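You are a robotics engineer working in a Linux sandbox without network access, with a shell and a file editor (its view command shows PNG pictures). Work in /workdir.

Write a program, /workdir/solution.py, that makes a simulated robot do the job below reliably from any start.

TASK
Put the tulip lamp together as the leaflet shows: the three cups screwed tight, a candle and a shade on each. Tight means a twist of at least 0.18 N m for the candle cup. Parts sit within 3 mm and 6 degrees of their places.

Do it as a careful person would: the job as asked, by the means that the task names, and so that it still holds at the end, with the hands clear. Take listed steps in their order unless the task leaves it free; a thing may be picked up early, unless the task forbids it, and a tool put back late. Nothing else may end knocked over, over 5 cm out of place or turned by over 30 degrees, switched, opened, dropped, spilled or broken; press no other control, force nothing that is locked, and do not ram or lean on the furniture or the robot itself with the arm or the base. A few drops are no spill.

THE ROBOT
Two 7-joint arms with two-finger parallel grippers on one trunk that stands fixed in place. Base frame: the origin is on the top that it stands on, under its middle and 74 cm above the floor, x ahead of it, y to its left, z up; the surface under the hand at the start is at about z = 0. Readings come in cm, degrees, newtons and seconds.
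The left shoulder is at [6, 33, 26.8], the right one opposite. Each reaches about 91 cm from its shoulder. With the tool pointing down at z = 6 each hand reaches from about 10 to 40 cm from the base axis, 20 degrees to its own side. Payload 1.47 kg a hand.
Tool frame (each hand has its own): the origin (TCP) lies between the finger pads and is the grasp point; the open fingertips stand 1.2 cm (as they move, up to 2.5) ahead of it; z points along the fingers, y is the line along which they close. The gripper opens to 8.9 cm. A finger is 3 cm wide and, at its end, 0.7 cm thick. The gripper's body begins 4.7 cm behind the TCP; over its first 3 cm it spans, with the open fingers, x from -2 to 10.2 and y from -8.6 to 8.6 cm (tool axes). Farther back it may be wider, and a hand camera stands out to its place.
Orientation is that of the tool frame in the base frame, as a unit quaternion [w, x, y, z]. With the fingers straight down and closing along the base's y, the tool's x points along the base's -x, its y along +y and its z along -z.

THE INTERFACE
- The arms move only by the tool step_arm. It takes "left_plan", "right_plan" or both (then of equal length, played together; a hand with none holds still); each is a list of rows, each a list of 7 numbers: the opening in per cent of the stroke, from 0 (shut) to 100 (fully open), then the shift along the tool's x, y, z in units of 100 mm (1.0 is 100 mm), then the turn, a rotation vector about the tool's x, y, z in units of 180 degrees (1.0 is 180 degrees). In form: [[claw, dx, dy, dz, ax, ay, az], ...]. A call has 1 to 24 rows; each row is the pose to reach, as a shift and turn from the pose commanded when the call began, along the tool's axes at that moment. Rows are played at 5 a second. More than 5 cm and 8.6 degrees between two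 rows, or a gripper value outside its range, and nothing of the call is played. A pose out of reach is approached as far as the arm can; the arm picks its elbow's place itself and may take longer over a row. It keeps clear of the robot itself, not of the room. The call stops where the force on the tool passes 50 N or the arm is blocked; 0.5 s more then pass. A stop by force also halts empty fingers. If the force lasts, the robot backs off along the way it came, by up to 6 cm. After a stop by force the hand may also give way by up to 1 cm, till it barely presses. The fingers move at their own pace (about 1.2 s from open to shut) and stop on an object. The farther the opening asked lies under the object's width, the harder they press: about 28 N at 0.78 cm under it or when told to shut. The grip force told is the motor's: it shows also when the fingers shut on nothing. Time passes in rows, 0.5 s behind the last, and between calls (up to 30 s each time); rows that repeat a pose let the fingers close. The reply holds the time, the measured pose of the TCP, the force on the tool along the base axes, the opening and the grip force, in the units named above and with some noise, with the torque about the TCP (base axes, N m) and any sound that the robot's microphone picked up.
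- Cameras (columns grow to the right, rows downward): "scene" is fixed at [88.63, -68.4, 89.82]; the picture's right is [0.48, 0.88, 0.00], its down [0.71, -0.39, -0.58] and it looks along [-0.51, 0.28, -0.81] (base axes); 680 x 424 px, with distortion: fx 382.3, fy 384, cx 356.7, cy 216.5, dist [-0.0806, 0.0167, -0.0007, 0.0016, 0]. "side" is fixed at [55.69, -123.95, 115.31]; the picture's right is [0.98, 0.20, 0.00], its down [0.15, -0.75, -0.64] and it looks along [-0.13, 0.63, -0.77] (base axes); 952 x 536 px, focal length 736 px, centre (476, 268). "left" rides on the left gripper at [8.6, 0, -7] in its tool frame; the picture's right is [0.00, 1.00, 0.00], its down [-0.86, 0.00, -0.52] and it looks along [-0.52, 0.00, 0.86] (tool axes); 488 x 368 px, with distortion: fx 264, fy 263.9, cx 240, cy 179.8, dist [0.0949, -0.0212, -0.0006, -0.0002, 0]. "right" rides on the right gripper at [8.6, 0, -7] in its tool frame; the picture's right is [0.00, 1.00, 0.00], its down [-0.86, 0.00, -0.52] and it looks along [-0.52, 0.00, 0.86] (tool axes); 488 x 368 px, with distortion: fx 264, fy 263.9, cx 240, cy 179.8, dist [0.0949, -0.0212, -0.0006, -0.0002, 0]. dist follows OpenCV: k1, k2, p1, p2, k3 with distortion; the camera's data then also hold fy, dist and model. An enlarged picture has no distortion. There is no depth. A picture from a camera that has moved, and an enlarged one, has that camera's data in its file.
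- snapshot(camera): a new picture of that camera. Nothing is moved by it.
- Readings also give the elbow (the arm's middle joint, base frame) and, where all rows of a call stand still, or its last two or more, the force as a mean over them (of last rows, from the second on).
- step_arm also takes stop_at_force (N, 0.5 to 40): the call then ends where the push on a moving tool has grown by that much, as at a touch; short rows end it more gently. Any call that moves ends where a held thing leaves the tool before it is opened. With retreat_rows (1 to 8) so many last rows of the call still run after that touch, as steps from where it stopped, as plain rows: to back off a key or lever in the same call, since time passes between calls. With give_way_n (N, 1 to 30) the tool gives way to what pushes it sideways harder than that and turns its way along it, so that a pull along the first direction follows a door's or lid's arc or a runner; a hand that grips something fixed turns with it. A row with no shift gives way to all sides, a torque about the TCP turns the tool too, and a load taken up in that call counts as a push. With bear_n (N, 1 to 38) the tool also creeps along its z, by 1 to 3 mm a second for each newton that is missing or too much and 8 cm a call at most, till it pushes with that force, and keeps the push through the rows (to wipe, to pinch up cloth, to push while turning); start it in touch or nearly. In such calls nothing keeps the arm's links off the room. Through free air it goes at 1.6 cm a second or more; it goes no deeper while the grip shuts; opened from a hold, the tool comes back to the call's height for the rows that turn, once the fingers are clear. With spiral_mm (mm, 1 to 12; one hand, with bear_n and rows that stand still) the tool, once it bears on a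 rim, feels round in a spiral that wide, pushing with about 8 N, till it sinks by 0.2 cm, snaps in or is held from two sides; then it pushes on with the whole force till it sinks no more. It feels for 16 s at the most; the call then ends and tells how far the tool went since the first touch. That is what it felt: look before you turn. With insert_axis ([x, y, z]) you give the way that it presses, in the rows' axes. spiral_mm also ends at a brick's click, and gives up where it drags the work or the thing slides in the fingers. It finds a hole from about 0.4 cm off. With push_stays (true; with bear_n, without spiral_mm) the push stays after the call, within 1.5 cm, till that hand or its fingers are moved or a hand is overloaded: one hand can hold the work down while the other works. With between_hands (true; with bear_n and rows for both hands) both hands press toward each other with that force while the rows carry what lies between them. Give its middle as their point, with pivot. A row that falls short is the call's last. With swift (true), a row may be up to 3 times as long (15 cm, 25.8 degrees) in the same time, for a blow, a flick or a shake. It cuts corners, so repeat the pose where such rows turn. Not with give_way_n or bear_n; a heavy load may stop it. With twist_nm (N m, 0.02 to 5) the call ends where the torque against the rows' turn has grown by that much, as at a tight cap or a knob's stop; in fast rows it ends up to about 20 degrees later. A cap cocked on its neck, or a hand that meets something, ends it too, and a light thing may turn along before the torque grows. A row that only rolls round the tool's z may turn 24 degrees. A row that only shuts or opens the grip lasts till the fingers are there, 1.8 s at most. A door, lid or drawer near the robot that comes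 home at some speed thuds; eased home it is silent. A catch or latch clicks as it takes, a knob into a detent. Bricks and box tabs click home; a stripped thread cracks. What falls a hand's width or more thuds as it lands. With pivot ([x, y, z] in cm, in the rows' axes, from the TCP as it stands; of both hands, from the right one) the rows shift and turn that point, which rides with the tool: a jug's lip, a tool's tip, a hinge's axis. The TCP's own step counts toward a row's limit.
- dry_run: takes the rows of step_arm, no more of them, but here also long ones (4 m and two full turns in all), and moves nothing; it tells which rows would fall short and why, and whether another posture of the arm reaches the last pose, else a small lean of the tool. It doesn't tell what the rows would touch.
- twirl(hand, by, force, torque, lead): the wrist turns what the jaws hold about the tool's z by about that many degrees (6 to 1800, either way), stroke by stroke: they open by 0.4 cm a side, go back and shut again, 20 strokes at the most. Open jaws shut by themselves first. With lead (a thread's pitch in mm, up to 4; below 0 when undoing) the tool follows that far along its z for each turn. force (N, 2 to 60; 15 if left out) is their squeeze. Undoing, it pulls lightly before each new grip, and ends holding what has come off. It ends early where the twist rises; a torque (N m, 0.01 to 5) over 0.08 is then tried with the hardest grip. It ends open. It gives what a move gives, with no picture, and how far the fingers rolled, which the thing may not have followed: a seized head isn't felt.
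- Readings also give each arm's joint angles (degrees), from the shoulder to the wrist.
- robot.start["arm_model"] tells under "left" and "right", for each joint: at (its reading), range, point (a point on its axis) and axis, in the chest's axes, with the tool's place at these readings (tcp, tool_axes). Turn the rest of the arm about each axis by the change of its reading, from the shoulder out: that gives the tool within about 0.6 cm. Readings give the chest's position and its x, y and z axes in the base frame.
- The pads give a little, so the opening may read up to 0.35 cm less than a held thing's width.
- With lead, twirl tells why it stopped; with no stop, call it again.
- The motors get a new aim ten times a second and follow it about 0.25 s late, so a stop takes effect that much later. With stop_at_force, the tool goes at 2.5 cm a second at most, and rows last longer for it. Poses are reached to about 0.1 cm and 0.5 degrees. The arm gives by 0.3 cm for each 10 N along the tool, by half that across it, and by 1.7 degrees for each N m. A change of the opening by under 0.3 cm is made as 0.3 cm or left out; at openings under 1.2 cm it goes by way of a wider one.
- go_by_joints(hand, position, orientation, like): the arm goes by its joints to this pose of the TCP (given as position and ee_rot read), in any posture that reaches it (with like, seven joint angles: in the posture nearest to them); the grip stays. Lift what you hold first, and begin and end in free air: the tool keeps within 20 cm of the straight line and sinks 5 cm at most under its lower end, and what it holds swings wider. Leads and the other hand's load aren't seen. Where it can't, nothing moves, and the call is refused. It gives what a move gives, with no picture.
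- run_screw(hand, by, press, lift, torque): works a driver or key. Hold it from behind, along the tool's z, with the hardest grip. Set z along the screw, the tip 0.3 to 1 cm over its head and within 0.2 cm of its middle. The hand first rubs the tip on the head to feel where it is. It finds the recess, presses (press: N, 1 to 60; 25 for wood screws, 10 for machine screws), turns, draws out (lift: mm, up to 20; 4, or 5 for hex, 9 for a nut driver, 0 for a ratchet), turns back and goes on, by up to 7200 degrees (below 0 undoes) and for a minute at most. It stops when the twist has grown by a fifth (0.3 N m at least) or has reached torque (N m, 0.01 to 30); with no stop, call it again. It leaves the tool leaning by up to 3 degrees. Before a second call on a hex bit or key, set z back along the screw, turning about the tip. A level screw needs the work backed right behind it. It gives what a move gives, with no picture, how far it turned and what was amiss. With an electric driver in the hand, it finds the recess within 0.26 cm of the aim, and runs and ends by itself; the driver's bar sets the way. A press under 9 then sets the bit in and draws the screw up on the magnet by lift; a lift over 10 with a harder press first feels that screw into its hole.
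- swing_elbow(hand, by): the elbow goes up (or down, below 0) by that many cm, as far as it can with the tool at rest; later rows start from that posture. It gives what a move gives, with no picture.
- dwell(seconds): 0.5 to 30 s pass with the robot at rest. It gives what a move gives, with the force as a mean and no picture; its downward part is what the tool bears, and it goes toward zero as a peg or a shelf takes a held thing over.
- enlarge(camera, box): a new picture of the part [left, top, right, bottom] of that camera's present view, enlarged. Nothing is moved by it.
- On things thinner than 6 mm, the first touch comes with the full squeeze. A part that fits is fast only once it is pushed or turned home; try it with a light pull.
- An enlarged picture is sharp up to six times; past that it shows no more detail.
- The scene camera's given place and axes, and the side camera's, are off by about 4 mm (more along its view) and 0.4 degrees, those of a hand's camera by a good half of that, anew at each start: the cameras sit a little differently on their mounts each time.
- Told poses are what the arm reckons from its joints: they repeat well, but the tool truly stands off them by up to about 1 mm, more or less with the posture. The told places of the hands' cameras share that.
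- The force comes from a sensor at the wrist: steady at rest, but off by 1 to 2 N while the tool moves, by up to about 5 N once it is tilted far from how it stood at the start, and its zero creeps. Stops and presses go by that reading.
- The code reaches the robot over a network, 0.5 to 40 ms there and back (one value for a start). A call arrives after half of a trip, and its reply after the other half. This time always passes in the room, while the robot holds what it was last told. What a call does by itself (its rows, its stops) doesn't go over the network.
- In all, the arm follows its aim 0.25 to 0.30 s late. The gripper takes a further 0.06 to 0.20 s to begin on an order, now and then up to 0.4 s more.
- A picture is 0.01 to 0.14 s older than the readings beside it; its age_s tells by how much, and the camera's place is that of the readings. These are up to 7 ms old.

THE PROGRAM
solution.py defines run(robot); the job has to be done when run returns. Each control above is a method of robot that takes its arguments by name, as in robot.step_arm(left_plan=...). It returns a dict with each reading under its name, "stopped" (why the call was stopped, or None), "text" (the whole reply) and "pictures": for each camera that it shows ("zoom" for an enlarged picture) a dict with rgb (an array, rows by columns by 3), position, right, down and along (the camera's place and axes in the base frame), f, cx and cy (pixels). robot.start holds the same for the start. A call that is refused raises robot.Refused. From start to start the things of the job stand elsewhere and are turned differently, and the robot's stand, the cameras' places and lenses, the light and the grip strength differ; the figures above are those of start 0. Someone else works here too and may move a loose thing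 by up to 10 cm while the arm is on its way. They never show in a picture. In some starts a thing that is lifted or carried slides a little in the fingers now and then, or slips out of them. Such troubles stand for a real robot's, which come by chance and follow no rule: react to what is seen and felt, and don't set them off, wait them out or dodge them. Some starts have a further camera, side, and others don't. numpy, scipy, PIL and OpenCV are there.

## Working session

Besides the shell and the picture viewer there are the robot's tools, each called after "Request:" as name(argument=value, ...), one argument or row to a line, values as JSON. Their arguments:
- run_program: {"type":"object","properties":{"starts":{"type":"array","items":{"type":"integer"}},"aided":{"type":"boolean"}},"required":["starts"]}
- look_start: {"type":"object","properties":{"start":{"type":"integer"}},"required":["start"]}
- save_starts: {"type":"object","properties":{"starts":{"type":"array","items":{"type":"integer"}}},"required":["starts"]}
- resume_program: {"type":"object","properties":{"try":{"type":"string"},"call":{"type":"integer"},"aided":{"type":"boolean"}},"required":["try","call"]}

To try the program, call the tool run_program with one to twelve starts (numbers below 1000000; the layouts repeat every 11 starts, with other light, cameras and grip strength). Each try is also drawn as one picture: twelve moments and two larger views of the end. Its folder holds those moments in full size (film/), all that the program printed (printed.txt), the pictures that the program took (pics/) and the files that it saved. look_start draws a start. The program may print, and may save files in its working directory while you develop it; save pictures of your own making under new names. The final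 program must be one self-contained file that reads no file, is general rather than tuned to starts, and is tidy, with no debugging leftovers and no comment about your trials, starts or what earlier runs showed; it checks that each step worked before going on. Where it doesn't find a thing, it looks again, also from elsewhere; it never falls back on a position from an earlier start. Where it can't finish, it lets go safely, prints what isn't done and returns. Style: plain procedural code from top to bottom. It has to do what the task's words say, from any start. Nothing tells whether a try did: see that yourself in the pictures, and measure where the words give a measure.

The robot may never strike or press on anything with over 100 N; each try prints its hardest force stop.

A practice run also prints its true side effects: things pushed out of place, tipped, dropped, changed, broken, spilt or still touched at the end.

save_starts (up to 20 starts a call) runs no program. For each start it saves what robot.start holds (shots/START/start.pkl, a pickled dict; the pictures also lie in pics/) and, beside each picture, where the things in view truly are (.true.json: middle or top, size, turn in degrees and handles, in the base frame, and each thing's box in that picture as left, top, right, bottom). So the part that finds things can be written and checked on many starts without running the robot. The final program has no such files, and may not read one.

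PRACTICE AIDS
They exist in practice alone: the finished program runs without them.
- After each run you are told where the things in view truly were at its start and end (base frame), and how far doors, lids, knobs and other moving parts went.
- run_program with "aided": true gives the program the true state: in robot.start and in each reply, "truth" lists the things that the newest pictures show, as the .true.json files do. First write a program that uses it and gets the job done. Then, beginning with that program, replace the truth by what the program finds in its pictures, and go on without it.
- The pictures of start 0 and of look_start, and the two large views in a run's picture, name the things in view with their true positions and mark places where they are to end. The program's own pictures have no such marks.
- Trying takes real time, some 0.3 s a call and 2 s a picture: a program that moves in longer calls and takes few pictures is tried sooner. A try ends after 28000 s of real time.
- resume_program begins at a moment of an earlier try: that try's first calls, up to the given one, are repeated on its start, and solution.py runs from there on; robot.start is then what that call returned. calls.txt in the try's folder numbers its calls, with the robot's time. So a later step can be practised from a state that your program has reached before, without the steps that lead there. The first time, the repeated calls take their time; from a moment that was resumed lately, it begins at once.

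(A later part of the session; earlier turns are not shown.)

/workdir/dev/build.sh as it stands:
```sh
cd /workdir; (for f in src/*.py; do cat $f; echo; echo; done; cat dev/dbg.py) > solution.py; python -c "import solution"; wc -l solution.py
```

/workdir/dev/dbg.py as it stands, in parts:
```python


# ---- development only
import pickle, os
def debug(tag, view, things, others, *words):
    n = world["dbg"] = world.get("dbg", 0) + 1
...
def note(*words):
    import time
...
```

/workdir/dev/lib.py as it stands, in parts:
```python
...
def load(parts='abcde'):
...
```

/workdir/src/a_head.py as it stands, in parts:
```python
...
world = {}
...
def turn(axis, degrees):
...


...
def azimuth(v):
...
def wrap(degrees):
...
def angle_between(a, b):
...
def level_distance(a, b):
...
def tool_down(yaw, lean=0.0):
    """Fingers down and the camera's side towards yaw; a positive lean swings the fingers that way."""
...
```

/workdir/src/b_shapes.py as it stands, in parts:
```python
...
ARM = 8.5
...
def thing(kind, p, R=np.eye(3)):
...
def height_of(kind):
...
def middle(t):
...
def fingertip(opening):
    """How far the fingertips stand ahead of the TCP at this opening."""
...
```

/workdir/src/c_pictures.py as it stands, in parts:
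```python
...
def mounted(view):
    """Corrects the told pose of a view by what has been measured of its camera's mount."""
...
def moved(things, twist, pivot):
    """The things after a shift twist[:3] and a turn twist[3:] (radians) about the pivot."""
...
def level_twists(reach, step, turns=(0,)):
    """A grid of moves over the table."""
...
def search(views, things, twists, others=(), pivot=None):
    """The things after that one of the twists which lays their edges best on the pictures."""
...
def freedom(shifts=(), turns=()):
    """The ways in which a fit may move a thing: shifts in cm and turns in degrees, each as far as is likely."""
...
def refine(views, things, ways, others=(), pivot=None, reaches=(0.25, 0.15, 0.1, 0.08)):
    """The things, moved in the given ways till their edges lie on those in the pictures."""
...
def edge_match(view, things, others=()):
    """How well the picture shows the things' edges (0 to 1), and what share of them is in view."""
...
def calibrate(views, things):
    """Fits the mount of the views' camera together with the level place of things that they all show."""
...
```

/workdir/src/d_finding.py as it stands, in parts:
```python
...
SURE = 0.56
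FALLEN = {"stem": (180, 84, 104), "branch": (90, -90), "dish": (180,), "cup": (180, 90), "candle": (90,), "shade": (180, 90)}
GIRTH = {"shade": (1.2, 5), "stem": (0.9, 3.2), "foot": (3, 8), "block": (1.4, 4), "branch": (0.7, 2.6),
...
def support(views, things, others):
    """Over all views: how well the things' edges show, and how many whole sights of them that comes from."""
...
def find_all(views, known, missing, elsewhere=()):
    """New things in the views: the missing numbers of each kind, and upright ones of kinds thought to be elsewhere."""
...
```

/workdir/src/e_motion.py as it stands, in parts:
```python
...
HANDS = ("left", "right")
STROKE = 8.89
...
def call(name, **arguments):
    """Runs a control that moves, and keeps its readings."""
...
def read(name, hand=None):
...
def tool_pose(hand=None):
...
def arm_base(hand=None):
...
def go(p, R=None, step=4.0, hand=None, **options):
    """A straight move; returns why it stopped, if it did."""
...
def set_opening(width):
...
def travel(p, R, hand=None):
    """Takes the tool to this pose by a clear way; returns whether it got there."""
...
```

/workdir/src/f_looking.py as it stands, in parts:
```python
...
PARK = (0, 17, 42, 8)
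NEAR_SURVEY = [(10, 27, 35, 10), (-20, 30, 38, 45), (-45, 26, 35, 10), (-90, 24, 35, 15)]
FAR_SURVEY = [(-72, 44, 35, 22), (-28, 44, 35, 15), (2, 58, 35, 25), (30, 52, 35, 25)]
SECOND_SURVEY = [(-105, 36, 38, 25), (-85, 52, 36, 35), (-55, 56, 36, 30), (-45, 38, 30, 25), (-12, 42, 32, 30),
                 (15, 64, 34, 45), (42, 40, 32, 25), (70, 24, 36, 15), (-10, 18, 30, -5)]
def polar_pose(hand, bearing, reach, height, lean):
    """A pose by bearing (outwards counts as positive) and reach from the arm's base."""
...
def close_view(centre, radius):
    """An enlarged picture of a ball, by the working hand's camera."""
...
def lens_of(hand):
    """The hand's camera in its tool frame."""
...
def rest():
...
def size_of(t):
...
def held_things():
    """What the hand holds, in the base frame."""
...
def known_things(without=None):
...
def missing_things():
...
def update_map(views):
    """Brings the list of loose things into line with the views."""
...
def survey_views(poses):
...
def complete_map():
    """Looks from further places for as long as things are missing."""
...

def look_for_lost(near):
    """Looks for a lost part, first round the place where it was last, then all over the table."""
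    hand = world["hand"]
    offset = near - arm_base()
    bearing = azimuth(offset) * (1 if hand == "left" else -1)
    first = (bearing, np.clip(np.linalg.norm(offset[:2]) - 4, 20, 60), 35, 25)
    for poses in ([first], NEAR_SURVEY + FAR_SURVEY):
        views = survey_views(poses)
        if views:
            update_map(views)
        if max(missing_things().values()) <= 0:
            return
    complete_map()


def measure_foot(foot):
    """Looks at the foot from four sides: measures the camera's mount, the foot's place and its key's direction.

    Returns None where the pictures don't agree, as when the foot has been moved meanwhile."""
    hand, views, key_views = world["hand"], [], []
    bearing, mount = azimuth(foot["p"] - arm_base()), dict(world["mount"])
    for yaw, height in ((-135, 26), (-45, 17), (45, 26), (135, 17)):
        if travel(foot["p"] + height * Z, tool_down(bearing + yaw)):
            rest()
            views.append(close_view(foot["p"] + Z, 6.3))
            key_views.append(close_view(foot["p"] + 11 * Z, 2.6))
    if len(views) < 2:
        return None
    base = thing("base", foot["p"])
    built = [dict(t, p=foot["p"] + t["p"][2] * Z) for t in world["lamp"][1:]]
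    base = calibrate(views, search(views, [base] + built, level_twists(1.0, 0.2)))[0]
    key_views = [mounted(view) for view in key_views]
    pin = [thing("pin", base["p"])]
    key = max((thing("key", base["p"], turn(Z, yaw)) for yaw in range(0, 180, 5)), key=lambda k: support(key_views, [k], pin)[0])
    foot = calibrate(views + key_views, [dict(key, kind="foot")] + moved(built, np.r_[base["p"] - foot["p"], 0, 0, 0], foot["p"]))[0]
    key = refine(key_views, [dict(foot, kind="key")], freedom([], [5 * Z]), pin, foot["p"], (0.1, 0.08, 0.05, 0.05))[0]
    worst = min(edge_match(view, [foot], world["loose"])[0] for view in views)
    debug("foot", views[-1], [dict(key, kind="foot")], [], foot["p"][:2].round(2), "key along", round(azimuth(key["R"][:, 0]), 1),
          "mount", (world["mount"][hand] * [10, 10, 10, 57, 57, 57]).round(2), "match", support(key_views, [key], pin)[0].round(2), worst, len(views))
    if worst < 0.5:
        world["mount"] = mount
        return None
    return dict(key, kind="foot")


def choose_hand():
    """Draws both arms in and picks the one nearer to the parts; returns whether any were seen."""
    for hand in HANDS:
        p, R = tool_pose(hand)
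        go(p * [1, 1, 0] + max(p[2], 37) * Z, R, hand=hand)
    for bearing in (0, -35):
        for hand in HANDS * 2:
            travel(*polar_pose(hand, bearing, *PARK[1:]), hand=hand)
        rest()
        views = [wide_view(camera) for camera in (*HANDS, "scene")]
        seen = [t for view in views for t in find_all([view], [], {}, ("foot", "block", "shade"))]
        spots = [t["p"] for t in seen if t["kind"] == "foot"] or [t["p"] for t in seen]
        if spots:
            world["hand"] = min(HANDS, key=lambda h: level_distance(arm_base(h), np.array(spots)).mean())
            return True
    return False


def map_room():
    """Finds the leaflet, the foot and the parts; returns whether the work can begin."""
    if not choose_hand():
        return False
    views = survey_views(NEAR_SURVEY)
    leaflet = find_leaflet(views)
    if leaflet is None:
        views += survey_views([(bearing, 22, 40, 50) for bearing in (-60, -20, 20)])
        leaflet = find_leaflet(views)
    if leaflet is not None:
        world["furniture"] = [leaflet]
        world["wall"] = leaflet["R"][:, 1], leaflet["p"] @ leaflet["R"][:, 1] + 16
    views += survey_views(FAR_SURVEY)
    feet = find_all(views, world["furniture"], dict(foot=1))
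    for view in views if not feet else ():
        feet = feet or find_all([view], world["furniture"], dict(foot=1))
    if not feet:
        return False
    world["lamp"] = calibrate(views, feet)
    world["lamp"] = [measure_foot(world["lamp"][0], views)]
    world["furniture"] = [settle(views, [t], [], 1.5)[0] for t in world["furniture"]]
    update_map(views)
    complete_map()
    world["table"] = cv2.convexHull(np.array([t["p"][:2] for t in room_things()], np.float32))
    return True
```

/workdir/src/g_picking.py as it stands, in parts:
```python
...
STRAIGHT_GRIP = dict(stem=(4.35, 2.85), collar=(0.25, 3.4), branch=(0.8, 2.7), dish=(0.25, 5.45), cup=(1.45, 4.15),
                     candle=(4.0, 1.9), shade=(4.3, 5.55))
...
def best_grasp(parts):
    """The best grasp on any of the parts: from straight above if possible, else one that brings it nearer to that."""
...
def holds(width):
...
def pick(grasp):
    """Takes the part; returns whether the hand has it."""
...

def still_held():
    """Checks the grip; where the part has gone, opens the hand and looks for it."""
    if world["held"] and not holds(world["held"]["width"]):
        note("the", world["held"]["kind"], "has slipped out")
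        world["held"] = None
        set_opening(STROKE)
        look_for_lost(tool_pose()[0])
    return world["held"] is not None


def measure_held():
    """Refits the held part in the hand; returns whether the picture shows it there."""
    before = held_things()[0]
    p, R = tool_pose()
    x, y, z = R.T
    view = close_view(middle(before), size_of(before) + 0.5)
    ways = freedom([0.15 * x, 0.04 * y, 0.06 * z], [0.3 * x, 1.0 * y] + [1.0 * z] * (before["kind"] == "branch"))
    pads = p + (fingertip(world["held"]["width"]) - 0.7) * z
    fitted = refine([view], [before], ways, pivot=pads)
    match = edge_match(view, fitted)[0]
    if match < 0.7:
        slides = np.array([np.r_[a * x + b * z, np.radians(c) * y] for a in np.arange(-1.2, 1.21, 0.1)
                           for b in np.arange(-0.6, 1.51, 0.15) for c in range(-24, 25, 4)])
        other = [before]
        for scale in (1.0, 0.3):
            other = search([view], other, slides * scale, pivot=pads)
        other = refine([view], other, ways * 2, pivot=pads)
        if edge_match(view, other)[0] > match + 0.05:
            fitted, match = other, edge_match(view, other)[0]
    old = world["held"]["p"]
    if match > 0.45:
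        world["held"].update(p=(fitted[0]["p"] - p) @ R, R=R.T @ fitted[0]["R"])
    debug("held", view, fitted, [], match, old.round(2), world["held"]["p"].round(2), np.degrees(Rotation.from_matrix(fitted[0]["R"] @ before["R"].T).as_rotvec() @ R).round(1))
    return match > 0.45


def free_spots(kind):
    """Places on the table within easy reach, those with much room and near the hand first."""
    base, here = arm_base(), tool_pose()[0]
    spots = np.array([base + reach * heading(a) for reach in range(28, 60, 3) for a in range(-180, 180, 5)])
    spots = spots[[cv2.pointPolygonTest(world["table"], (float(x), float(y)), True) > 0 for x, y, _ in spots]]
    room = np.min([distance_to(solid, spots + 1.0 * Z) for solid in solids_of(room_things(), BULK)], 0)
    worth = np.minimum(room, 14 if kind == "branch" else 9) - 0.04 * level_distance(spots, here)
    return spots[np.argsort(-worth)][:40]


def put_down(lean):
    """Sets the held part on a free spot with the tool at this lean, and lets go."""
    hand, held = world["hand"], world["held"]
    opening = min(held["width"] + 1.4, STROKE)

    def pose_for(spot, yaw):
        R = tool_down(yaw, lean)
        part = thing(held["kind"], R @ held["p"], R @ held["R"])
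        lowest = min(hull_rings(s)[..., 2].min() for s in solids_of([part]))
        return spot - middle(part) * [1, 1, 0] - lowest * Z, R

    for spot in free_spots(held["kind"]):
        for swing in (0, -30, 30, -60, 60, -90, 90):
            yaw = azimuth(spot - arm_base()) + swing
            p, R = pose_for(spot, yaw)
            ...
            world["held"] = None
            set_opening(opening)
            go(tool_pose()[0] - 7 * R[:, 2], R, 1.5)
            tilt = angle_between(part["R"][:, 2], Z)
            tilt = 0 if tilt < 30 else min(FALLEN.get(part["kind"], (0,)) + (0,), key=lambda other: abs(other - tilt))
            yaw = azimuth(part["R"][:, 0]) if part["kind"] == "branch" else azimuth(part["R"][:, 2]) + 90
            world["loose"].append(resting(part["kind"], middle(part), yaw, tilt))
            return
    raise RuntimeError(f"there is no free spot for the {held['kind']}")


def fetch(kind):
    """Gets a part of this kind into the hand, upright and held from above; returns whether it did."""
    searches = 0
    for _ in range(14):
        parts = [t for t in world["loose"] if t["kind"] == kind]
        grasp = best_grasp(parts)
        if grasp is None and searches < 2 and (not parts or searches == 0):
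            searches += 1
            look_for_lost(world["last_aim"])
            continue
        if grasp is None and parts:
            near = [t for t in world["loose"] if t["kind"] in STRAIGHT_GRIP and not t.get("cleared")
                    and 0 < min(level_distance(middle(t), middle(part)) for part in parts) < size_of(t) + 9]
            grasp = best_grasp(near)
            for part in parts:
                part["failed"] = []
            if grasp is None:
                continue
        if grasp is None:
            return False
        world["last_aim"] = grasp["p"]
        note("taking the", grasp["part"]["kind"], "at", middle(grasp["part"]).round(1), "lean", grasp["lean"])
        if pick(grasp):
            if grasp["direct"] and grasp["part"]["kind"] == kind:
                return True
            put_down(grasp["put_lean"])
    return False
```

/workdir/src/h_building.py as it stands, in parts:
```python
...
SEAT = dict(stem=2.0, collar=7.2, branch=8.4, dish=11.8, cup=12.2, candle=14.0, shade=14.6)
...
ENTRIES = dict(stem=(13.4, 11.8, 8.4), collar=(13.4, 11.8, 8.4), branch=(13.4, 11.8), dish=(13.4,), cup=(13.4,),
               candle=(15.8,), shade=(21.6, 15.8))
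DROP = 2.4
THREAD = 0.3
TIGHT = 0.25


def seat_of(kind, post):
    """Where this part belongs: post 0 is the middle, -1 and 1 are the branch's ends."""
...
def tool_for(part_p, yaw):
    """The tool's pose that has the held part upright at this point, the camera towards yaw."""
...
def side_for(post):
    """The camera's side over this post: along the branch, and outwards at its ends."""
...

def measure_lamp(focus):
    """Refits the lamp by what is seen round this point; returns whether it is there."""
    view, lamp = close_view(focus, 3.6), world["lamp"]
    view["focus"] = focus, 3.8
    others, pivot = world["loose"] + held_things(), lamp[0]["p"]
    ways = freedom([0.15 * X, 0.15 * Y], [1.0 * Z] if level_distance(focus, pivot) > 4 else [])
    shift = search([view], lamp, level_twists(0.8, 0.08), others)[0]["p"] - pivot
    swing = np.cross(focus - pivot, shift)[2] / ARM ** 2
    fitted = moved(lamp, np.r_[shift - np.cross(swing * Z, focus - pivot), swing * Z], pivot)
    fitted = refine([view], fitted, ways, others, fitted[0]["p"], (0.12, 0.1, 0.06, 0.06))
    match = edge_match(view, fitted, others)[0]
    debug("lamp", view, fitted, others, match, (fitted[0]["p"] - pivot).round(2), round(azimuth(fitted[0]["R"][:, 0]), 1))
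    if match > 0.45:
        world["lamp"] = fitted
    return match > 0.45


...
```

```bash
cd /workdir; cat > dev/ed.py <<'E'
def sub(f, a, b, new):
    f='/workdir/src/'+f; s=open(f).read(); i=s.index(a); j=s.index(b,i) if b else len(s); open(f,'w').write(s[:i]+new+s[j:])
def rep(f, a, new, n=1):
    f='/workdir/src/'+f; s=open(f).read(); assert s.count(a)>=1 and (n is None or s.count(a)==n), (s.count(a), a); open(f,'w').write(s.replace(a,new))
E
python - <<'E'
import sys; sys.path.insert(0,'/workdir/dev')
from ed import *
sub('f_looking.py','def measure_foot','def choose_hand', '''def measure_foot(views):
    """Looks at the foot from four sides and measures its place, its key's direction and the camera's mount.

    Returns whether the pictures agree; they don't where the foot has been moved meanwhile."""
    lamp, mount, disc_views, key_views = world["lamp"], dict(world["mount"]), [], []
    spot = lamp[0]["p"]
    for yaw, height in ((-135, 24), (-45, 17), (45, 24), (135, 17)):
        if travel(spot + height * Z, tool_down(azimuth(spot - arm_base()) + yaw)):
            rest()
            disc_views.append(close_view(spot + Z, 6.3))
            key_views.append(close_view(spot + 11 * Z, 2.6))
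    if len(disc_views) < 2:
        return False
    foot, *parts = calibrate(views + disc_views, lamp)
    key_views = [mounted(view) for view in key_views]
    others = [thing("pin", foot["p"])] + parts
    keys = [thing("key", foot["p"], turn(Z, yaw)) for yaw in range(0, 180, 5)]
    key = max(keys, key=lambda k: support(key_views, [k], others)[0])
    foot, *parts = calibrate(views + disc_views + key_views, [dict(key, kind="foot")] + parts)
    key = refine(key_views, [dict(foot, kind="key")], freedom([], [5 * Z]), others, foot["p"], (0.1, 0.08, 0.05, 0.05))[0]
    debug("foot", disc_views[-1], [dict(key, kind="foot")], [], foot["p"][:2].round(2), "key along", round(azimuth(key["R"][:, 0]), 1), "mount", (world["mount"][world["hand"]] * [10, 10, 10, 57, 57, 57]).round(2), "match", support(key_views, [key], others)[0], [round(edge_match(view, [foot] + parts)[0], 2) for view in disc_views])
    if min(edge_match(view, [foot] + parts)[0] for view in disc_views) < 0.5:
        world["mount"] = mount
        return False
    world["lamp"] = [dict(key, kind="foot")] + parts
    return True


def find_foot(views):
    """Finds the bare foot in the views and measures it; returns whether that worked."""
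    for some in [views] + [[view] for view in views[::-1]]:
        feet = find_all(some, world["furniture"], dict(foot=1))
        if feet:
            world["lamp"] = calibrate(some, feet)
            return measure_foot(some)
    return False


''')
sub('f_looking.py','    views += survey_views(FAR_SURVEY)','    world["furniture"] = [settle', '''    views += survey_views(FAR_SURVEY)
    if not find_foot(views):
        views = survey_views(NEAR_SURVEY + FAR_SURVEY + SECOND_SURVEY[2:7])
        if not find_foot(views):
            return False
    views = [mounted(view) for view in views]
''')
sub('f_looking.py','def look_for_lost','def measure_foot','''def poses_over(spot, swings):
    """Survey poses from which the camera has this spot well in view."""
    offset = spot - arm_base()
    bearing = azimuth(offset) * (1 if world["hand"] == "left" else -1)
    return [(bearing + swing, np.clip(np.linalg.norm(offset[:2]) - 4, 20, 60), 37, 22) for swing in swings]


def look_for_lost(near):
    """Looks for lost parts, first round this place, then all over the table."""
    for poses in (poses_over(near, (-15, 15)), NEAR_SURVEY + FAR_SURVEY):
        views = survey_views(poses)
        if views:
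            update_map(views)
        if max(missing_things().values()) <= 0:
            return
    complete_map()


''')
sub('g_picking.py','def still_held','def free_spots','''def still_held():
    """Checks the grip; where the part has gone, opens the hand and notes the place."""
    if world["held"] and not holds(world["held"]["width"]):
        note("the", world["held"]["kind"], "has slipped out")
        world.update(held=None, lost_near=tool_pose()[0])
        set_opening(STROKE)
    return world["held"] is not None


def measure_held():
    """Refits the held part in the hand; returns whether the picture shows it there."""
    before = held_things()
    p, R = tool_pose()
    x, y, z = R.T
    view = close_view(middle(before[0]), min(size_of(before[0]) + 0.8, 9))
    ways = freedom([0.15 * x, 0.06 * y, 0.025 * z], [0.3 * x, 1.0 * y] + [1.0 * z] * (before[0]["kind"] == "branch"))
    pads = p + (fingertip(world["held"]["width"]) - 0.7) * z
    nudges = np.array([np.r_[a * x + b * y, 0, 0, 0] for a in np.linspace(-0.5, 0.5, 21) for b in np.linspace(-0.15, 0.15, 7)])
    fitted = refine([view], search([view], before, nudges), ways, pivot=pads, reaches=(0.15, 0.1, 0.08, 0.08))
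    slides = np.array([np.r_[a * x + b * z, np.radians(c) * y] for a in np.linspace(-1.5, 1.5, 31)
                       for b in np.linspace(-0.6, 1.8, 17) for c in range(-28, 29, 4)])
    slid = before
    for scale in (1.0, 0.4, 0.15):
        slid = search([view], slid, slides * scale, pivot=pads)
    for _ in range(2):
        slid = refine([view], slid, ways * 5, pivot=pads)
    match, slid_match = edge_match(view, fitted)[0], edge_match(view, slid)[0]
    debug("held", view, fitted, [], match, slid_match, world["held"]["p"].round(2), *[(((t[0]["p"] - p) @ R).round(2), np.degrees(Rotation.from_matrix(t[0]["R"] @ before[0]["R"].T).as_rotvec() @ R).round(1)) for t in (fitted, slid)])
    if slid_match > match + 0.035:
        fitted, match = slid, slid_match
    if match > 0.45:
        world["held"].update(p=(fitted[0]["p"] - p) @ R, R=R.T @ fitted[0]["R"])
    return match > 0.45


''')
rep('g_picking.py','''    raise RuntimeError(f"there is no free spot for the {held['kind']}")
''','''    note("there is no free spot for the", held["kind"])
''')
rep('g_picking.py','return spots[np.argsort(-worth)][:40]','return spots[np.argsort(-worth)][:150]')
sub('g_picking.py','def fetch',None,'''def in_the_way(parts):
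    """Loose parts that stand close to any of these."""
    return [t for t in world["loose"] if t["kind"] in STRAIGHT_GRIP and t["kind"] != parts[0]["kind"]
            and min(level_distance(middle(t), middle(part)) for part in parts) < size_of(t) + 9]


def fetch(kind):
    """Gets a part of this kind into the hand, upright and held from above; returns whether it did."""
    searches = 0
    for _ in range(16):
        if world["held"]:
            return False
        if world["lost_near"] is not None:
            look_for_lost(world["lost_near"])
            world["lost_near"] = None
        parts = [t for t in world["loose"] if t["kind"] == kind]
        grasp = best_grasp(parts)
        if grasp is None and searches:
            grasp = best_grasp(in_the_way(parts)) if parts else None
            for part in parts:
                part["failed"] = []
        if grasp is None:
            searches += 1
            if searches > 2:
                return False
            world["lost_near"] = (parts or world["lamp"])[0]["p"]
            continue
        note("taking the", grasp["part"]["kind"], "at", middle(grasp["part"]).round(1), "lean", grasp["lean"])
        if pick(grasp):
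            if grasp["direct"] and grasp["part"]["kind"] == kind:
                return True
            put_down(grasp["put_lean"])
        elif max(missing_things().values()) > 0 and world["lost_near"] is None:
            world["lost_near"] = grasp["p"]
    return False
''')
sub('h_building.py','def measure_lamp',None,'''def measure_lamp(kind, post):
    """Refits the lamp by what is seen round the place where this part goes on; returns whether it is there."""
    lamp, others = world["lamp"], world["loose"] + held_things()
    pivot = lamp[0]["p"]
    focus = seat_of(kind, post)["p"] * [1, 1, 0] + (ENTRIES[kind][-1 if kind == "shade" else 0] - DROP * abs(post) - 0.9) * Z
    view = close_view(focus, 3.6)
    ways = freedom([0.15 * X, 0.15 * Y], [1.0 * Z] * abs(post))
    view["focus"] = focus, 20 if kind == "branch" else 3.8
    shift = search([view], lamp, level_twists(0.8, 0.08), others)[0]["p"] - pivot
    swing = np.cross(focus - pivot, shift)[2] / ARM ** 2
    fitted = moved(lamp, np.r_[shift - np.cross(swing * Z, focus - pivot), swing * Z], pivot)
    fitted = refine([view], fitted, ways, others, fitted[0]["p"], (0.12, 0.1, 0.06, 0.06))
    match = edge_match(view, fitted, others)[0]
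    if kind in ("dish", "cup"):
        view["focus"] = focus + shift + 0.3 * Z, 0.85
        debug("prelamp", None, [], [], (fitted[0]["p"] - pivot).round(2), round(azimuth(fitted[0]["R"][:, 0]), 1))
        fitted = refine([view], fitted, ways / 2, others, fitted[0]["p"], (0.12, 0.08, 0.05))
    debug("lamp", view, fitted, others, match, (fitted[0]["p"] - pivot).round(2), round(azimuth(fitted[0]["R"][:, 0]), 1))
    if match > 0.5:
        world["lamp"] = fitted
    return match > 0.5


def find_lamp_again():
    """Looks for the lamp round the place where it was, and measures it anew."""
    lamp, others = world["lamp"], world["furniture"] + held_things()
    pivot = lamp[0]["p"]
    views = survey_views(poses_over(pivot, (-25, 0, 25)))
    if not views:
        return
    shift = search(views, lamp[:2], level_twists(12, 0.25), others)[0]["p"] - pivot
    turned = [moved(lamp, np.r_[shift, np.radians(a) * Z], pivot) for a in range(-90, 90, 3)]
    lamp = max(turned, key=lambda things: support(views, things, others)[0]) if len(lamp) > 3 else turned[30]
    lamp = refine(views, lamp, freedom([X, Y], [3 * Z] * (len(lamp) > 3)), others, lamp[0]["p"])
    note("the lamp seems to stand at", lamp[0]["p"][:2].round(1))
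    if support(views, lamp, others)[0] > 0.45:
        world["lamp"] = lamp
        update_map(views)
        if len(lamp) <= 3 and np.linalg.norm(shift) > 0.7:
            put_down(0)
            measure_foot([])


def part_height():
    return held_things()[0]["p"][2]


def lower_to(height, entries):
    """Lowers the held part, slowly wherever it may meet something, till it is there or stopped."""
    p, _ = tool_pose()
    start, levels = part_height(), []
    level = start
    while level > height + 1e-3:
        careful = any(-0.3 < level - entry < 0.75 for entry in (*entries, height))
        level = max(height, level - (0.11 if careful else 0.45))
        levels.append(level)
    for first in range(0, len(levels), 24):
        here, axes = tool_pose()
        shifts = [(p + (level - start) * Z - here) @ axes / 10 for level in levels[first:first + 24]]
        rows = [[world["claw"][world["hand"]], *map(float, shift), 0, 0, 0] for shift in shifts]
        if call("step_arm", **{world["hand"] + "_plan": rows}, stop_at_force=4)["stopped"]:
            return


def insert(goal, entries):
    """Lowers the held part to the goal height, feeling for the way where it meets a rim; returns whether it did."""
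    hand, idle_force = world["hand"], read("wrist_force")
    stuck_at, stalls = np.inf, 0
    for _ in range(10):
        lower_to(goal, entries)
        if not holds(world["held"]["width"]):
            return False
        push = read("wrist_force") - idle_force
        debug("lower", None, [], [], world["reading"]["stopped"] is None, "short", round(part_height() - goal, 2), "push", push.round(1), held_things()[0]["p"].round(2))
        if part_height() - goal + 0.03 * max(push[2], 0) < 0.22:
            return True
        p, R = tool_pose()
        if part_height() < stuck_at - 0.25:
            stuck_at = part_height()
            if np.linalg.norm(push[:2]) > 1.5:
                go(p + 0.02 * push * [1, 1, 0], R)
            continue
        stalls += 1
        if stalls > 2:
            return False
        reply = call("step_arm", **{hand + "_plan": [[world["claw"][hand], 0, 0, 0, 0, 0, 0]]},
                     bear_n=6, spiral_mm=3, insert_axis=[float(v) for v in -Z @ R])
        debug("spiral", None, [], [], reply["stopped"], (tool_pose()[0] - p).round(2))
    return False


def place(kind, post):
    """Takes the held part to its post and lowers it there; returns whether it was let go over the post."""
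    held = world["held"]
    entries = [entry - DROP * abs(post) for entry in ENTRIES[kind]]
    for _ in range(4):
        spot = seat_of(kind, post)["p"] * [1, 1, 0]
        arrived = travel(*tool_for(spot + (entries[0] + HOVER.get(kind, 3.5)) * Z, side_for(post)))
        if not still_held():
            return level_distance(tool_pose()[0], spot) < 3
        if not arrived:
            continue
        rest()
        if not measure_held() or abs(held["R"][2, 2]) < 0.975 or abs(middle(held)[0]) > 0.9:
            note("the", kind, "does not sit well in the fingers")
            break
        if not measure_lamp(kind, post):
            find_lamp_again()
            if not still_held():
                return False
            continue
        seat = seat_of(kind, post)
        go(*tool_for(seat["p"] * [1, 1, 0] + (entries[0] + 0.7) * Z + world.get("bias", 0), side_for(post)), 1.0)
        home = insert(seat["p"][2] + ABOVE_SEAT.get(kind, 0.03), entries)
        if home or not holds(held["width"]):
            world["held"] = None
            set_opening(held["width"] + 1.4)
            return True
        note("the", kind, "did not go down")
        go(tool_pose()[0] + (entries[0] + 2 - part_height()) * Z, None, 1.0)
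    put_down(0)
    return False


def tighten(seat):
    """Screws down the cup that stands on this seat's thread; returns whether the twist rose as asked."""
    hand, (height, width) = world["hand"], STRAIGHT_GRIP["cup"]
    p, R = seat["p"] + (THREAD + height + fingertip(width)) * Z, tool_down(side_for(seat["post"]))
    if np.linalg.norm(tool_pose()[0] - p) > 1.0:
        set_opening(width + 1.4)
        if not travel(p + 6 * Z, R):
            return False
    if go(p, R, 0.5, stop_at_force=8):
        return False
    for _ in range(3):
        reply = call("twirl", hand=hand, by=1800, lead=1.0, torque=TIGHT)
        world["claw"][hand] = float(np.clip(100 * read("opening") / STROKE, 0, 100))
        note("the cup was turned by", reply.get("fingers rolled"), "degrees:", reply["stopped"])
        if "torque" in str(reply["stopped"]):
            return True
    return False


def inspect(seat):
    """Lifts the open hand and looks at a post; returns the part as it stands there, or None if it isn't there."""
    p, R = tool_pose()
    top = max(seat["p"][2] + height_of(seat["kind"]), ENTRIES["dish"][0] - DROP * abs(seat["post"]))
    go(p * [1, 1, 0] + max(top + 5, p[2]) * Z, R, 1.5)
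    rest()
    view, others = close_view(middle(seat), size_of(seat) + 1.2), known_things()
    ways = freedom([0.05 * X, 0.05 * Y, 0.3 * Z], [0.7 * X, 0.7 * Y] + [2 * Z] * (seat["kind"] == "branch"))
    part = refine([view], [seat], ways, others, seat["p"])[0]
    match = edge_match(view, [part], others)[0]
    debug("seat", view, [part], others, match, (part["p"] - seat["p"]).round(2), round(angle_between(part["R"][:, 2], Z), 1))
    if match > 0.68:
        return part
    view = close_view(middle(seat) + 2 * Z, size_of(seat) + 4.5)
    rises = [dict(seat, p=seat["p"] + rise * Z) for rise in np.arange(0, ENTRIES[seat["kind"]][0] - SEAT[seat["kind"]] + 0.3, 0.3)]
    fits = [refine([view], search([view], [t], level_twists(0.3, 0.1), others), ways * 4, others)[0] for t in rises]
    best = max(fits, key=lambda t: edge_match(view, [t], others)[0])
    other_match = edge_match(view, [best], others)[0]
    debug("seat2", view, [best], others, other_match, (best["p"] - seat["p"]).round(2), round(angle_between(best["R"][:, 2], Z), 1))
    if other_match > max(0.55, match + 0.08):
        return best
    return part if match > 0.5 else None


def secure(seat):
    """Sees whether a part that was let go is in its place, and tightens it if it is a cup."""
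    kind = seat["kind"]
    tight = kind != "cup" or (np.linalg.norm(tool_pose()[0] - seat["p"]) < 4.8 and tighten(seat))
    part = inspect(seat)
    for _ in range(2):
        if kind == "cup" and part and part["p"][2] < seat["p"][2] + 0.6 and (not tight or part["p"][2] > seat["p"][2] + 0.2):
            tight = tighten(seat)
            part = inspect(seat)
    if part is None:
        note("the", kind, "is not on the lamp")
        world["lost_near"] = seat["p"]
        return False
    if not tight or abs(part["p"][2] - seat["p"][2]) > 0.28 or angle_between(part["R"][:, 2], Z) > 5:
        note("the", kind, "is not seated: it stands", round(part["p"][2] - seat["p"][2], 2), "cm high")
        world["loose"].append(dict(part, unproven=False))
        return False
    world.update(lamp=world["lamp"] + [seat], lost_near=None)
    if kind == "branch":
        swing = np.radians(wrap(2 * (azimuth(part["R"][:, 0]) - azimuth(seat["R"][:, 0]))) / 2)
        world["lamp"] = moved(world["lamp"], np.r_[0, 0, 0, swing * Z], seat["p"])
    return True


def build(kind, post):
    """Gets one part onto the lamp; returns whether it is seated there."""
    for _ in range(6):
        if not fetch(kind):
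            return False
        if place(kind, post) and secure(seat_of(kind, post)):
            return True
    return False


def run(robot):
    start = robot.start
    world.update(robot=robot, start=start, reading=start, model=start["arm_model"], hand="left", held=None,
                 chest=np.array(start["chest position"]), claw=dict(left=100.0, right=100.0), mount={},
                 wall=None, furniture=[], lamp=[], loose=[], lost_near=None)
    world["lens"] = {hand: lens_of(hand) for hand in HANDS}
    world["fixtures"] = [thing("trunk", [0, 0, 0])] + [thing("column", arm_base(hand)) for hand in HANDS]
    steps = [("stem", 0), ("collar", 0), ("branch", 0)]
    steps += [(kind, post) for kind in ("dish", "cup", "candle") for post in (0, -1, 1)]
    steps += [("shade", post) for post in (-1, 1, 0)]
    try:
        if not debug_resume(steps) and not map_room():
            print("Not done: the lamp's foot was not found.")
            return
        while steps and debug_state(steps) and build(*steps[0]):
            note("the {} is on post {}".format(*steps.pop(0)))
    except robot.Refused as refusal:
        note("the robot refused a call:", refusal)
    put_down(0)
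    travel(*polar_pose(world["hand"], *PARK))
    print("Not done: " + ", ".join(f"{kind} on post {post}" for kind, post in steps) if steps else "The lamp is together.")
''')
rep('h_building.py','''DROP = 2.4
THREAD = 0.3
''','''DROP = 2.4
THREAD = 0.3
# How high over its first entry a part waits while the camera looks, and how high over its seat it is let go.
HOVER = dict(dish=4.3, shade=1.2)
ABOVE_SEAT = dict(stem=0.05, cup=THREAD - 0.05, candle=-0.05, shade=-0.05)
''')
rep('g_picking.py','''    hand, held = world["hand"], world["held"]
    opening = min(held["width"] + 1.4, STROKE)
''','''    hand, held = world["hand"], world["held"]
    if not still_held():
        return
    opening = min(held["width"] + 1.4, STROKE)
''')
rep('d_finding.py','FALLEN = {"stem": (180, 84, 104), "branch": (90, -90), "dish": (180,), "cup": (180, 90), "candle": (90,), "shade": (180, 90)}',
'''FALLEN = dict(stem=(180, 84, 104), collar=(90,), branch=(90, -90), dish=(180,), cup=(180, 90), candle=(90,), shade=(180, 90))''')
E
cat >> dev/dbg.py <<'E'
def debug_state(steps):
    keep = {k: v for k, v in world.items() if k not in ("robot", "start")}
    keep["reading"] = {k: v for k, v in world["reading"].items() if k != "pictures"}
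    keep["start"] = dict(pictures={c: dict(rgb=np.zeros(p["rgb"].shape[:2], bool)) for c, p in world["start"]["pictures"].items()})
    pickle.dump((keep, list(steps)), open(f"state{15 - len(steps):02d}.pkl", "wb"))
    return len(steps) > world.get("stop_at", 0)
def debug_resume(steps):
    if world["reading"]["time"] < 5:
        return False
    exec(open("/workdir/dev/resume.py").read(), globals(), dict(steps=steps))
    return True
def debug_load(path, steps):
    keep, old = pickle.load(open(path, "rb"))
    keep.pop("reading"); keep.pop("start")
    world.update(keep); steps[:] = old
E
sh dev/build.sh
```

```text
1736 solution.py
```

Request:
run_program(
  starts=[10,18,11,26],
)

```text
start 10: the program ran to its end; ended at 868 s after 510 calls; force stops 0; side effects: none; picture: runs/015_start10/film.png
truly, at the start (base frame, cm): red stem middle [27.2, -8.4, 2.6], turned -122.0 degrees; brass collar middle [41.8, 54.0, 0.6], turned 164.0 degrees; brass branch middle [38.3, 15.5, 1.7], turned -132.0 degrees; drip dish middle [34.9, 49.9, 0.6], turned 75.0 degrees; white candle middle [17.2, 26.6, 3.5], turned -40.0 degrees; tulip shade middle [22.2, 40.1, 4.3], turned -98.0 degrees; drip dish middle [57.4, 56.1, 0.6], turned 108.0 degrees; white candle middle [25.3, 8.7, 3.5], turned -64.0 degrees; tulip shade middle [23.0, 1.6, 4.3], turned -30.0 degrees; drip dish middle [73.4, 49.0, 0.6], turned 24.0 degrees; white candle middle [10.8, 23.5, 3.5], turned 83.0 degrees; tulip shade middle [3.9, 9.8, 4.3], turned 141.0 degrees; candle cup middle [45.4, 44.0, 1.8], turned -94.0 degrees; candle cup middle [62.0, 44.0, 1.8], turned -55.0 degrees; candle cup middle [48.3, 36.1, 1.8], turned -45.0 degrees; lamp leaflet middle [62.1,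 6.2, 13.3], turned -121.0 degrees
truly, at the end (base frame, cm): red stem middle [35.2, 28.3, 4.6], turned -17.0 degrees; brass collar middle [35.3, 28.3, 7.8], turned 176.0 degrees; brass branch middle [35.3, 28.3, 10.1], turned -139.0 degrees; drip dish middle [41.7, 33.9, 10.0], turned 85.0 degrees; white candle middle [41.7, 33.9, 15.1], turned 92.0 degrees; tulip shade middle [35.2, 28.3, 18.8], turned -79.0 degrees; drip dish middle [28.8, 22.7, 10.0], turned -57.0 degrees; white candle middle [35.3, 28.3, 17.5], turned 59.0 degrees; tulip shade middle [28.9, 22.7, 16.4], turned -106.0 degrees; drip dish middle [35.3, 28.3, 12.4], turned 43.0 degrees; white candle middle [28.9, 22.7, 15.1], turned 23.0 degrees; tulip shade middle [41.7, 34.0, 16.4], turned 53.0 degrees; candle cup middle [28.9, 22.7, 11.6], turned 37.0 degrees; candle cup middle [35.3, 28.3, 14.0], turned -71.0 degrees; candle cup middle [41.7, 33.9, 11.6], turned -21.0 degrees; lamp foot middle [35.3, 28.3, 6.7], turned -136.0 degrees
The lamp is together.

start 18: the program ran to its end; ended at 765 s after 438 calls; force stops 0; side effects: none; picture: runs/015_start18/film.png
truly, at the start (base frame, cm): red stem middle [62.8, -43.8, 2.6], turned 125.0 degrees; brass collar middle [19.7, 5.8, 0.6], turned 130.0 degrees; brass branch middle [43.5, -19.7, 1.7], turned -32.0 degrees; drip dish middle [25.8, -20.9, 0.6], turned 77.0 degrees; white candle middle [16.3, -23.8, 1.0], turned -57.0 degrees; tulip shade middle [30.9, -41.0, 4.3], turned -117.0 degrees; drip dish middle [13.5, -0.8, 0.6], turned 137.0 degrees; white candle middle [49.2, -54.3, 3.5], turned -3.0 degrees; tulip shade middle [58.3, -32.4, 4.3], turned -61.0 degrees; drip dish middle [18.3, -34.2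, 0.6], turned 128.0 degrees; white candle middle [51.0, -39.0, 3.5], turned -110.0 degrees; tulip shade middle [53.9, -63.8, 4.3], turned -107.0 degrees; candle cup middle [33.7, -3.1, 1.8], turned 96.0 degrees; candle cup middle [11.6, 15.3, 1.8], turned -114.0 degrees; candle cup middle [27.2, 4.5, 1.8], turned 74.0 degrees; lamp leaflet middle [53.4, -0.6, 13.3], turned -43.0 degrees
truly, at the end (base frame, cm): red stem middle [35.0, -27.3, 4.6], turned 102.0 degrees; brass collar middle [35.0, -27.4, 7.8], turned 70.0 degrees; brass branch middle [35.0, -27.4, 10.1], turned -38.0 degrees; drip dish middle [41.7, -32.6, 10.0], turned -84.0 degrees; white candle middle [16.3, -23.8, 1.0], turned -57.0 degrees; tulip shade middle [30.9, -41.0, 4.3], turned -117.0 degrees; drip dish middle [35.0, -27.3, 12.4], turned 144.0 degrees; white candle middle [49.2, -54.3, 3.5], turned -3.0 degrees; tulip shade middle [58.3, -32.4, 4.3], turned -61.0 degrees; drip dish middle [28.2, -22.1, 10.0], turned -100.0 degrees; white candle middle [51.0, -39.0, 3.5], turned -110.0 degrees; tulip shade middle [53.9, -63.8, 4.3], turned -107.0 degrees; candle cup middle [28.3, -22.1, 11.6], turned 130.0 degrees; candle cup middle [41.7, -32.6, 11.6], turned 129.0 degrees; candle cup middle [35.0, -27.4, 14.0], turned -70.0 degrees; lamp foot middle [35.0, -27.4, 6.7], turned -42.0 degrees
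Not done: cup on post 1, candle on post 0, candle on post -1, candle on post 1, shade on post -1, shade on post 1, shade on post 0

start 11: the program ran to its end; ended at 282 s after 299 calls; force stops 0; side effects: none; picture: runs/015_start11/film.png
truly, at the start (base frame, cm): red stem middle [79.9, -43.1, 2.6], turned -57.0 degrees; brass collar middle [13.9, -28.2, 0.6], turned 6.0 degrees; brass branch middle [44.7, -21.7, 1.7], turned -52.0 degrees; drip dish middle [28.2, -48.0, 0.6], turned 164.0 degrees; white candle middle [29.4, -16.7, 3.5], turned 156.0 degrees; tulip shade middle [70.6, -41.3, 4.3], turned -55.0 degrees; drip dish middle [24.3, -12.4, 0.6], turned 72.0 degrees; white candle middle [51.0, -18.7, 3.5], turned 18.0 degrees; tulip shade middle [54.0, -34.0, 4.3], turned -51.0 degrees; drip dish middle [6.5, -13.6, 0.6], turned 19.0 degrees; white candle middle [59.2, -27.4, 3.5], turned 82.0 degrees; tulip shade middle [63.2, -54.0, 4.3], turned 163.0 degrees; candle cup middle [23.8, -34.3, 1.8], turned 100.0 degrees; candle cup middle [27.9, -1.9, 1.8], turned 90.0 degrees; candle cup middle [13.4, 4.0, 1.8], turned -90.0 degrees; lamp leaflet middle [62.4, -9.3, 13.3], turned -50.0 degrees
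truly, at the end (base frame, cm): red stem middle [35.6, -28.0, 4.6], turned -122.0 degrees; brass collar middle [13.9, -28.2, 0.6], turned 6.0 degrees; brass branch middle [44.7, -21.7, 1.7], turned -52.0 degrees; drip dish middle [28.2, -48.0, 0.6], turned 164.0 degrees; white candle middle [29.4, -16.7, 3.5], turned 156.0 degrees; tulip shade middle [66.4, -45.9, 4.3], turned -56.0 degrees; drip dish middle [24.3, -12.4, 0.6], turned 72.0 degrees; white candle middle [51.0, -18.7, 3.5], turned 18.0 degrees; tulip shade middle [54.0, -34.0, 4.3], turned -51.0 degrees; drip dish middle [6.5, -13.6, 0.6], turned 19.0 degrees; white candle middle [59.2, -27.4, 3.5], turned 82.0 degrees; tulip shade middle [63.2, -54.0, 4.3], turned 163.0 degrees; candle cup middle [22.6, -33.9, 2.0], turned 91.0 degrees; candle cup middle [27.9, -1.9, 1.8], turned 90.0 degrees; candle cup middle [13.4, 4.0, 1.8], turned -90.0 degrees; lamp foot middle [35.6, -28.1, 6.7], turned -45.0 degrees
Not done: collar on post 0, branch on post 0, dish on post 0, dish on post -1, dish on post 1, cup on post 0, cup on post -1, cup on post 1, candle on post 0, candle on post -1, candle on post 1, shade on post -1, shade on post 1, shade on post 0

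start 26: the program ran to its end; ended at 907 s after 559 calls; force stops 0; side effects: none; picture: runs/015_start26/film.png
truly, at the start (base frame, cm): red stem middle [11.3, -1.9, 2.6], turned 119.0 degrees; brass collar middle [67.0, 43.9, 0.6], turned 123.0 degrees; brass branch middle [41.3, 14.1, 1.7], turned -127.0 degrees; drip dish middle [31.8, 48.4, 0.6], turned -117.0 degrees; white candle middle [14.2, -8.5, 3.5], turned -114.0 degrees; tulip shade middle [27.4, 0.2, 4.3], turned -41.0 degrees; drip dish middle [53.1, 25.3, 0.6], turned 105.0 degrees; tulip shade middle [-4.3, 20.6, 4.3], turned -155.0 degrees; drip dish middle [22.3, 32.9, 0.6], turned -153.0 degrees; white candle middle [37.2, 30.4, 3.5], turned -134.0 degrees; tulip shade middle [3.5, -9.9, 4.3], turned -119.0 degrees; candle cup middle [45.7, 34.5, 1.8], turned 178.0 degrees; candle cup middle [17.5, 26.6, 1.8], turned -50.0 degrees; candle cup middle [58.9, 50.7, 1.8], turned -159.0 degrees; lamp leaflet middle [51.8, -1.1, 13.3], turned -138.0 degrees; lamp foot middle [28.5, 21.0, 6.7], turned -135.0 degrees
truly, at the end (base frame, cm): red stem middle [28.3, 21.0, 4.6], turned -68.0 degrees; brass collar middle [28.3, 21.1, 7.8], turned 153.0 degrees; brass branch middle [28.3, 21.0, 10.1], turned -139.0 degrees; drip dish middle [21.8, 15.4, 10.0], turned 75.0 degrees; white candle middle [28.3, 21.0, 17.5], turned 6.0 degrees; tulip shade middle [21.9, 15.5, 16.4], turned -124.0 degrees; drip dish middle [28.3, 21.0, 12.4], turned 151.0 degrees; white candle middle [21.9, 15.5, 15.1], turned 129.0 degrees; tulip shade middle [28.3, 21.0, 18.8], turned 15.0 degrees; drip dish middle [34.8, 26.6, 10.0], turned -140.0 degrees; white candle middle [34.8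, 26.6, 15.1], turned -119.0 degrees; tulip shade middle [34.8, 26.5, 16.4], turned 57.0 degrees; candle cup middle [21.9, 15.5, 11.6], turned 23.0 degrees; candle cup middle [34.8, 26.6, 11.6], turned 35.0 degrees; candle cup middle [28.3, 21.0, 14.0], turned -170.0 degrees; lamp foot middle [28.3, 21.0, 6.7], turned -136.0 degrees
The lamp is together.
```

```bash
cd /workdir; cp solution.py keep/v2.py; cat runs/015_start11/log.txt | cut -c1-220; echo; tail -32 runs/015_start18/log.txt | cut -c1-220
```

```text
   54.4    [1] foot foot [ 35.5  -27.99] key along 136.2 mount [-0.1  -0.29  2.2  -0.24 -0.11 -0.08] match 0.88 [0.92, 0.93, 0.95, 0.93]
   54.4  taking the stem at [ 79.8 -43.    2.6] lean 8
   74.3    [2] confirm stem 0.86 1.0 [-0.01 -0.01  0.  ]
   78.8    [3] confirm stem 0.89 1.0 [-0.04 -0.04  0.  ]
   87.2    [4] held stem 0.82 0.83 [-0.39 -0.01  3.52] (array([-0.26, -0.03,  3.48]), array([-0.2,  0.7,  0. ])) (array([-0.24,  0.01,  3.46]), array([-0.7,  0.5, -0. ]))
   95.9  taking the stem at [ 60.2 -42.5   2.6] lean 0
   99.1    [5] confirm stem 0.88 0.98 [-0.03 -0.01  0.  ]
  103.7    [6] confirm stem 0.82 0.76 [-0.05 -0.01  0.  ]
  111.8    [7] held stem 0.84 0.86 [-0.04  0.01  6.8 ] (array([0.05, 0.01, 6.76]), array([-0.2,  0.5, -0. ])) (array([0.13, 0.09, 6.67]), array([-1.2,  0.4,  0. ]))
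  111.8    [8] lamp foot 0.88 [ 0.02 -0.02  0.  ] 136.2
  124.2    [9] lower  True short 0.02 push [0.3 0.4 0.1] [ 35.54 -27.93   2.07]
  128.2    [10] seat stem 0.85 [-0.03  0.02  0.13] 0.1
  128.2  the stem is on post 0
  128.2  taking the collar at [ 13.8 -28.2   0.6] lean -35
  134.1    [11] confirm collar 0.93 1.0 [-0.02 -0.04  0.  ]
  137.8  could not take the collar: the fingers did not get down to it
  145.3  taking the collar at [ 13.8 -28.1   0.6] lean -35
  147.8  could not take the collar: no way there
  147.8  taking the collar at [ 13.8 -28.1   0.6] lean -35
  151.8    [12] confirm collar 0.94 1.0 [ 0.01 -0.04  0.  ]
  151.8  could not take the collar: no room for the hand
  151.8  taking the cup at [ 23.7 -34.4   1.8] lean -16
  157.9    [13] confirm cup 0.93 1.0 [-0.03 -0.01  0.  ]
  162.2    [14] confirm cup 0.87 1.0 [-0.05  0.01  0.  ]
  165.1  the cup has slipped out
  171.9  taking the collar at [ 13.8 -28.1   0.6] lean -35
  177.6  the cup is no longer at [ 22.  -33.5]
  177.6    [15] confirm collar 0.93 1.0 [-0.02 -0.04  0.  ]
  181.6  could not take the collar: the fingers did not get down to it
  188.9  taking the collar at [ 13.8 -28.1   0.6] lean -35
  191.6  could not take the collar: no way there
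  191.6  taking the collar at [ 13.8 -28.1   0.6] lean -35
  195.6  the cup is no longer at [ 21.9 -33.5]
  195.6    [16] confirm collar 0.95 1.0 [ 0.   -0.05  0.  ]
  195.6  could not take the collar: no room for the hand
  195.6  taking the cup at [ 22.4 -33.6   2.1] lean 32
  205.0    [17] confirm cup 0.37 1.0 [0.21 0.21 0.  ]
  214.4  taking the collar at [ 13.8 -28.1   0.6] lean -35
  220.0  the cup is no longer at [ 21.9 -33.5]
  220.0    [18] confirm collar 0.93 1.0 [-0.03 -0.04  0.  ]
  223.9  could not take the collar: the fingers did not get down to it
  231.2  taking the collar at [ 13.9 -28.1   0.6] lean -35
  233.9  could not take the collar: no way there
  233.9  taking the collar at [ 13.9 -28.1   0.6] lean -35
  237.9  the cup is no longer at [ 22.  -33.7]
  237.9    [19] confirm collar 0.95 1.0 [ 0.   -0.03  0.  ]
  237.9  could not take the collar: no room for the hand
  237.9  taking the cup at [ 22.5 -33.7   2.1] lean 52
  247.5    [20] confirm cup 0.43 1.0 [-0.07 -0.14  0.  ]
  256.0  taking the collar at [ 13.8 -28.1   0.6] lean -35
  261.3  the cup is no longer at [ 22.  -33.7]
  261.3    [21] confirm collar 0.93 1.0 [-0.01 -0.03  0.  ]
  265.3  could not take the collar: the fingers did not get down to it
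  272.6  taking the collar at [ 13.8 -28.1   0.6] lean -35
  275.3  could not take the collar: no way there
  275.3  taking the collar at [ 13.8 -28.1   0.6] lean -35
  279.3  the cup is no longer at [ 21.9 -33.5]
  279.3    [22] confirm collar 0.95 1.0 [ 0.01 -0.04  0.  ]
  279.3  could not take the collar: no room for the hand

  462.1    [63] seat cup 0.92 [ 0.02 -0.    0.02] 0.2
  462.1  the cup is on post 0
  462.1  taking the cup at [11.5 15.3  1.8] lean 0
  467.8    [64] confirm cup 0.93 1.0 [ 0.01 -0.02  0.  ]
  471.9    [65] confirm cup 0.92 1.0 [ 0.01 -0.04  0.  ]
  481.4    [66] held cup 0.86 0.86 [-0.   -0.    3.82] (array([0.17, 0.04, 3.78]), array([-0.1, -0.1,  0. ])) (array([0.19, 0.05, 3.76]), array([-0.2, -0.1,  0. ]))
  481.4    [67] prelamp  [ 0.03 -0.02  0.  ] 139.0
  481.4    [68] lamp foot 0.78 [ 0.04 -0.01  0.  ] 139.1
  486.8    [69] lower  False short 0.05 push [-1.4  0.7  1. ] [ 41.97 -33.61  10.1 ]
  555.2  the cup was turned by 1020.0 degrees: None
  579.1  the cup was turned by 84.0 degrees: the twist at the wrist rose to the torque asked for
  581.4    [70] seat cup 0.84 [-0.06 -0.11 -0.02] 0.4
  581.4  the cup is on post -1
  581.4  taking the cup at [33.5 -3.1  1.8] lean 0
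  587.4    [71] confirm cup 0.95 1.0 [ 0.01 -0.01  0.  ]
  591.3    [72] confirm cup 0.94 1.0 [-0.   -0.08  0.  ]
  599.2    [73] held cup 0.84 0.6 [-0.07 -0.    3.84] (array([ 0.06, -0.18,  3.77]), array([-0.1, -0.2, -0. ])) (array([-2.29,  0.06,  5.08]), array([ -1.4, -10.5,   0.1]))
  599.2    [74] prelamp  [-0.09  0.07  0.  ] 139.9
  599.2    [75] lamp foot 0.78 [-0.08  0.07  0.  ] 139.9
  603.5    [76] lower  False short 0.77 push [ 0.1 -0.7  0.9] [ 29.01 -22.46  10.82]
  604.9    [77] lower  False short 0.73 push [ 1.2 -0.3 -0.5] [ 28.97 -22.5   10.78]
  619.2    [78] spiral  None [-0.93  0.13 -0.74]
  619.2    [79] lower  True short -0.01 push [ 4.9 -0.5 -0.4] [ 28.07 -22.39  10.04]
  698.5  the cup was turned by 1082.0 degrees: the twist at the wrist rose to the torque asked for
  700.9    [80] seat cup 0.45 [0.12 0.   0.36] 1.3
  700.9    [81] seat2 cup 0.81 [-0.29  0.3   0.52] 2.2
  721.3  the cup was turned by 1.0 degrees: the twist at the wrist rose to the torque asked for
  723.4    [82] seat cup 0.31 [ 0.06 -0.02 -0.2 ] 0.6
  723.4    [83] seat2 cup 0.46 [-0.08  0.27 -0.15] 2.8
  723.4  the cup is not on the lamp
  760.6  the arm refused a move: it found no way there; nothing moved
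  760.6  the arm refused a move: it found no way there; nothing moved
```

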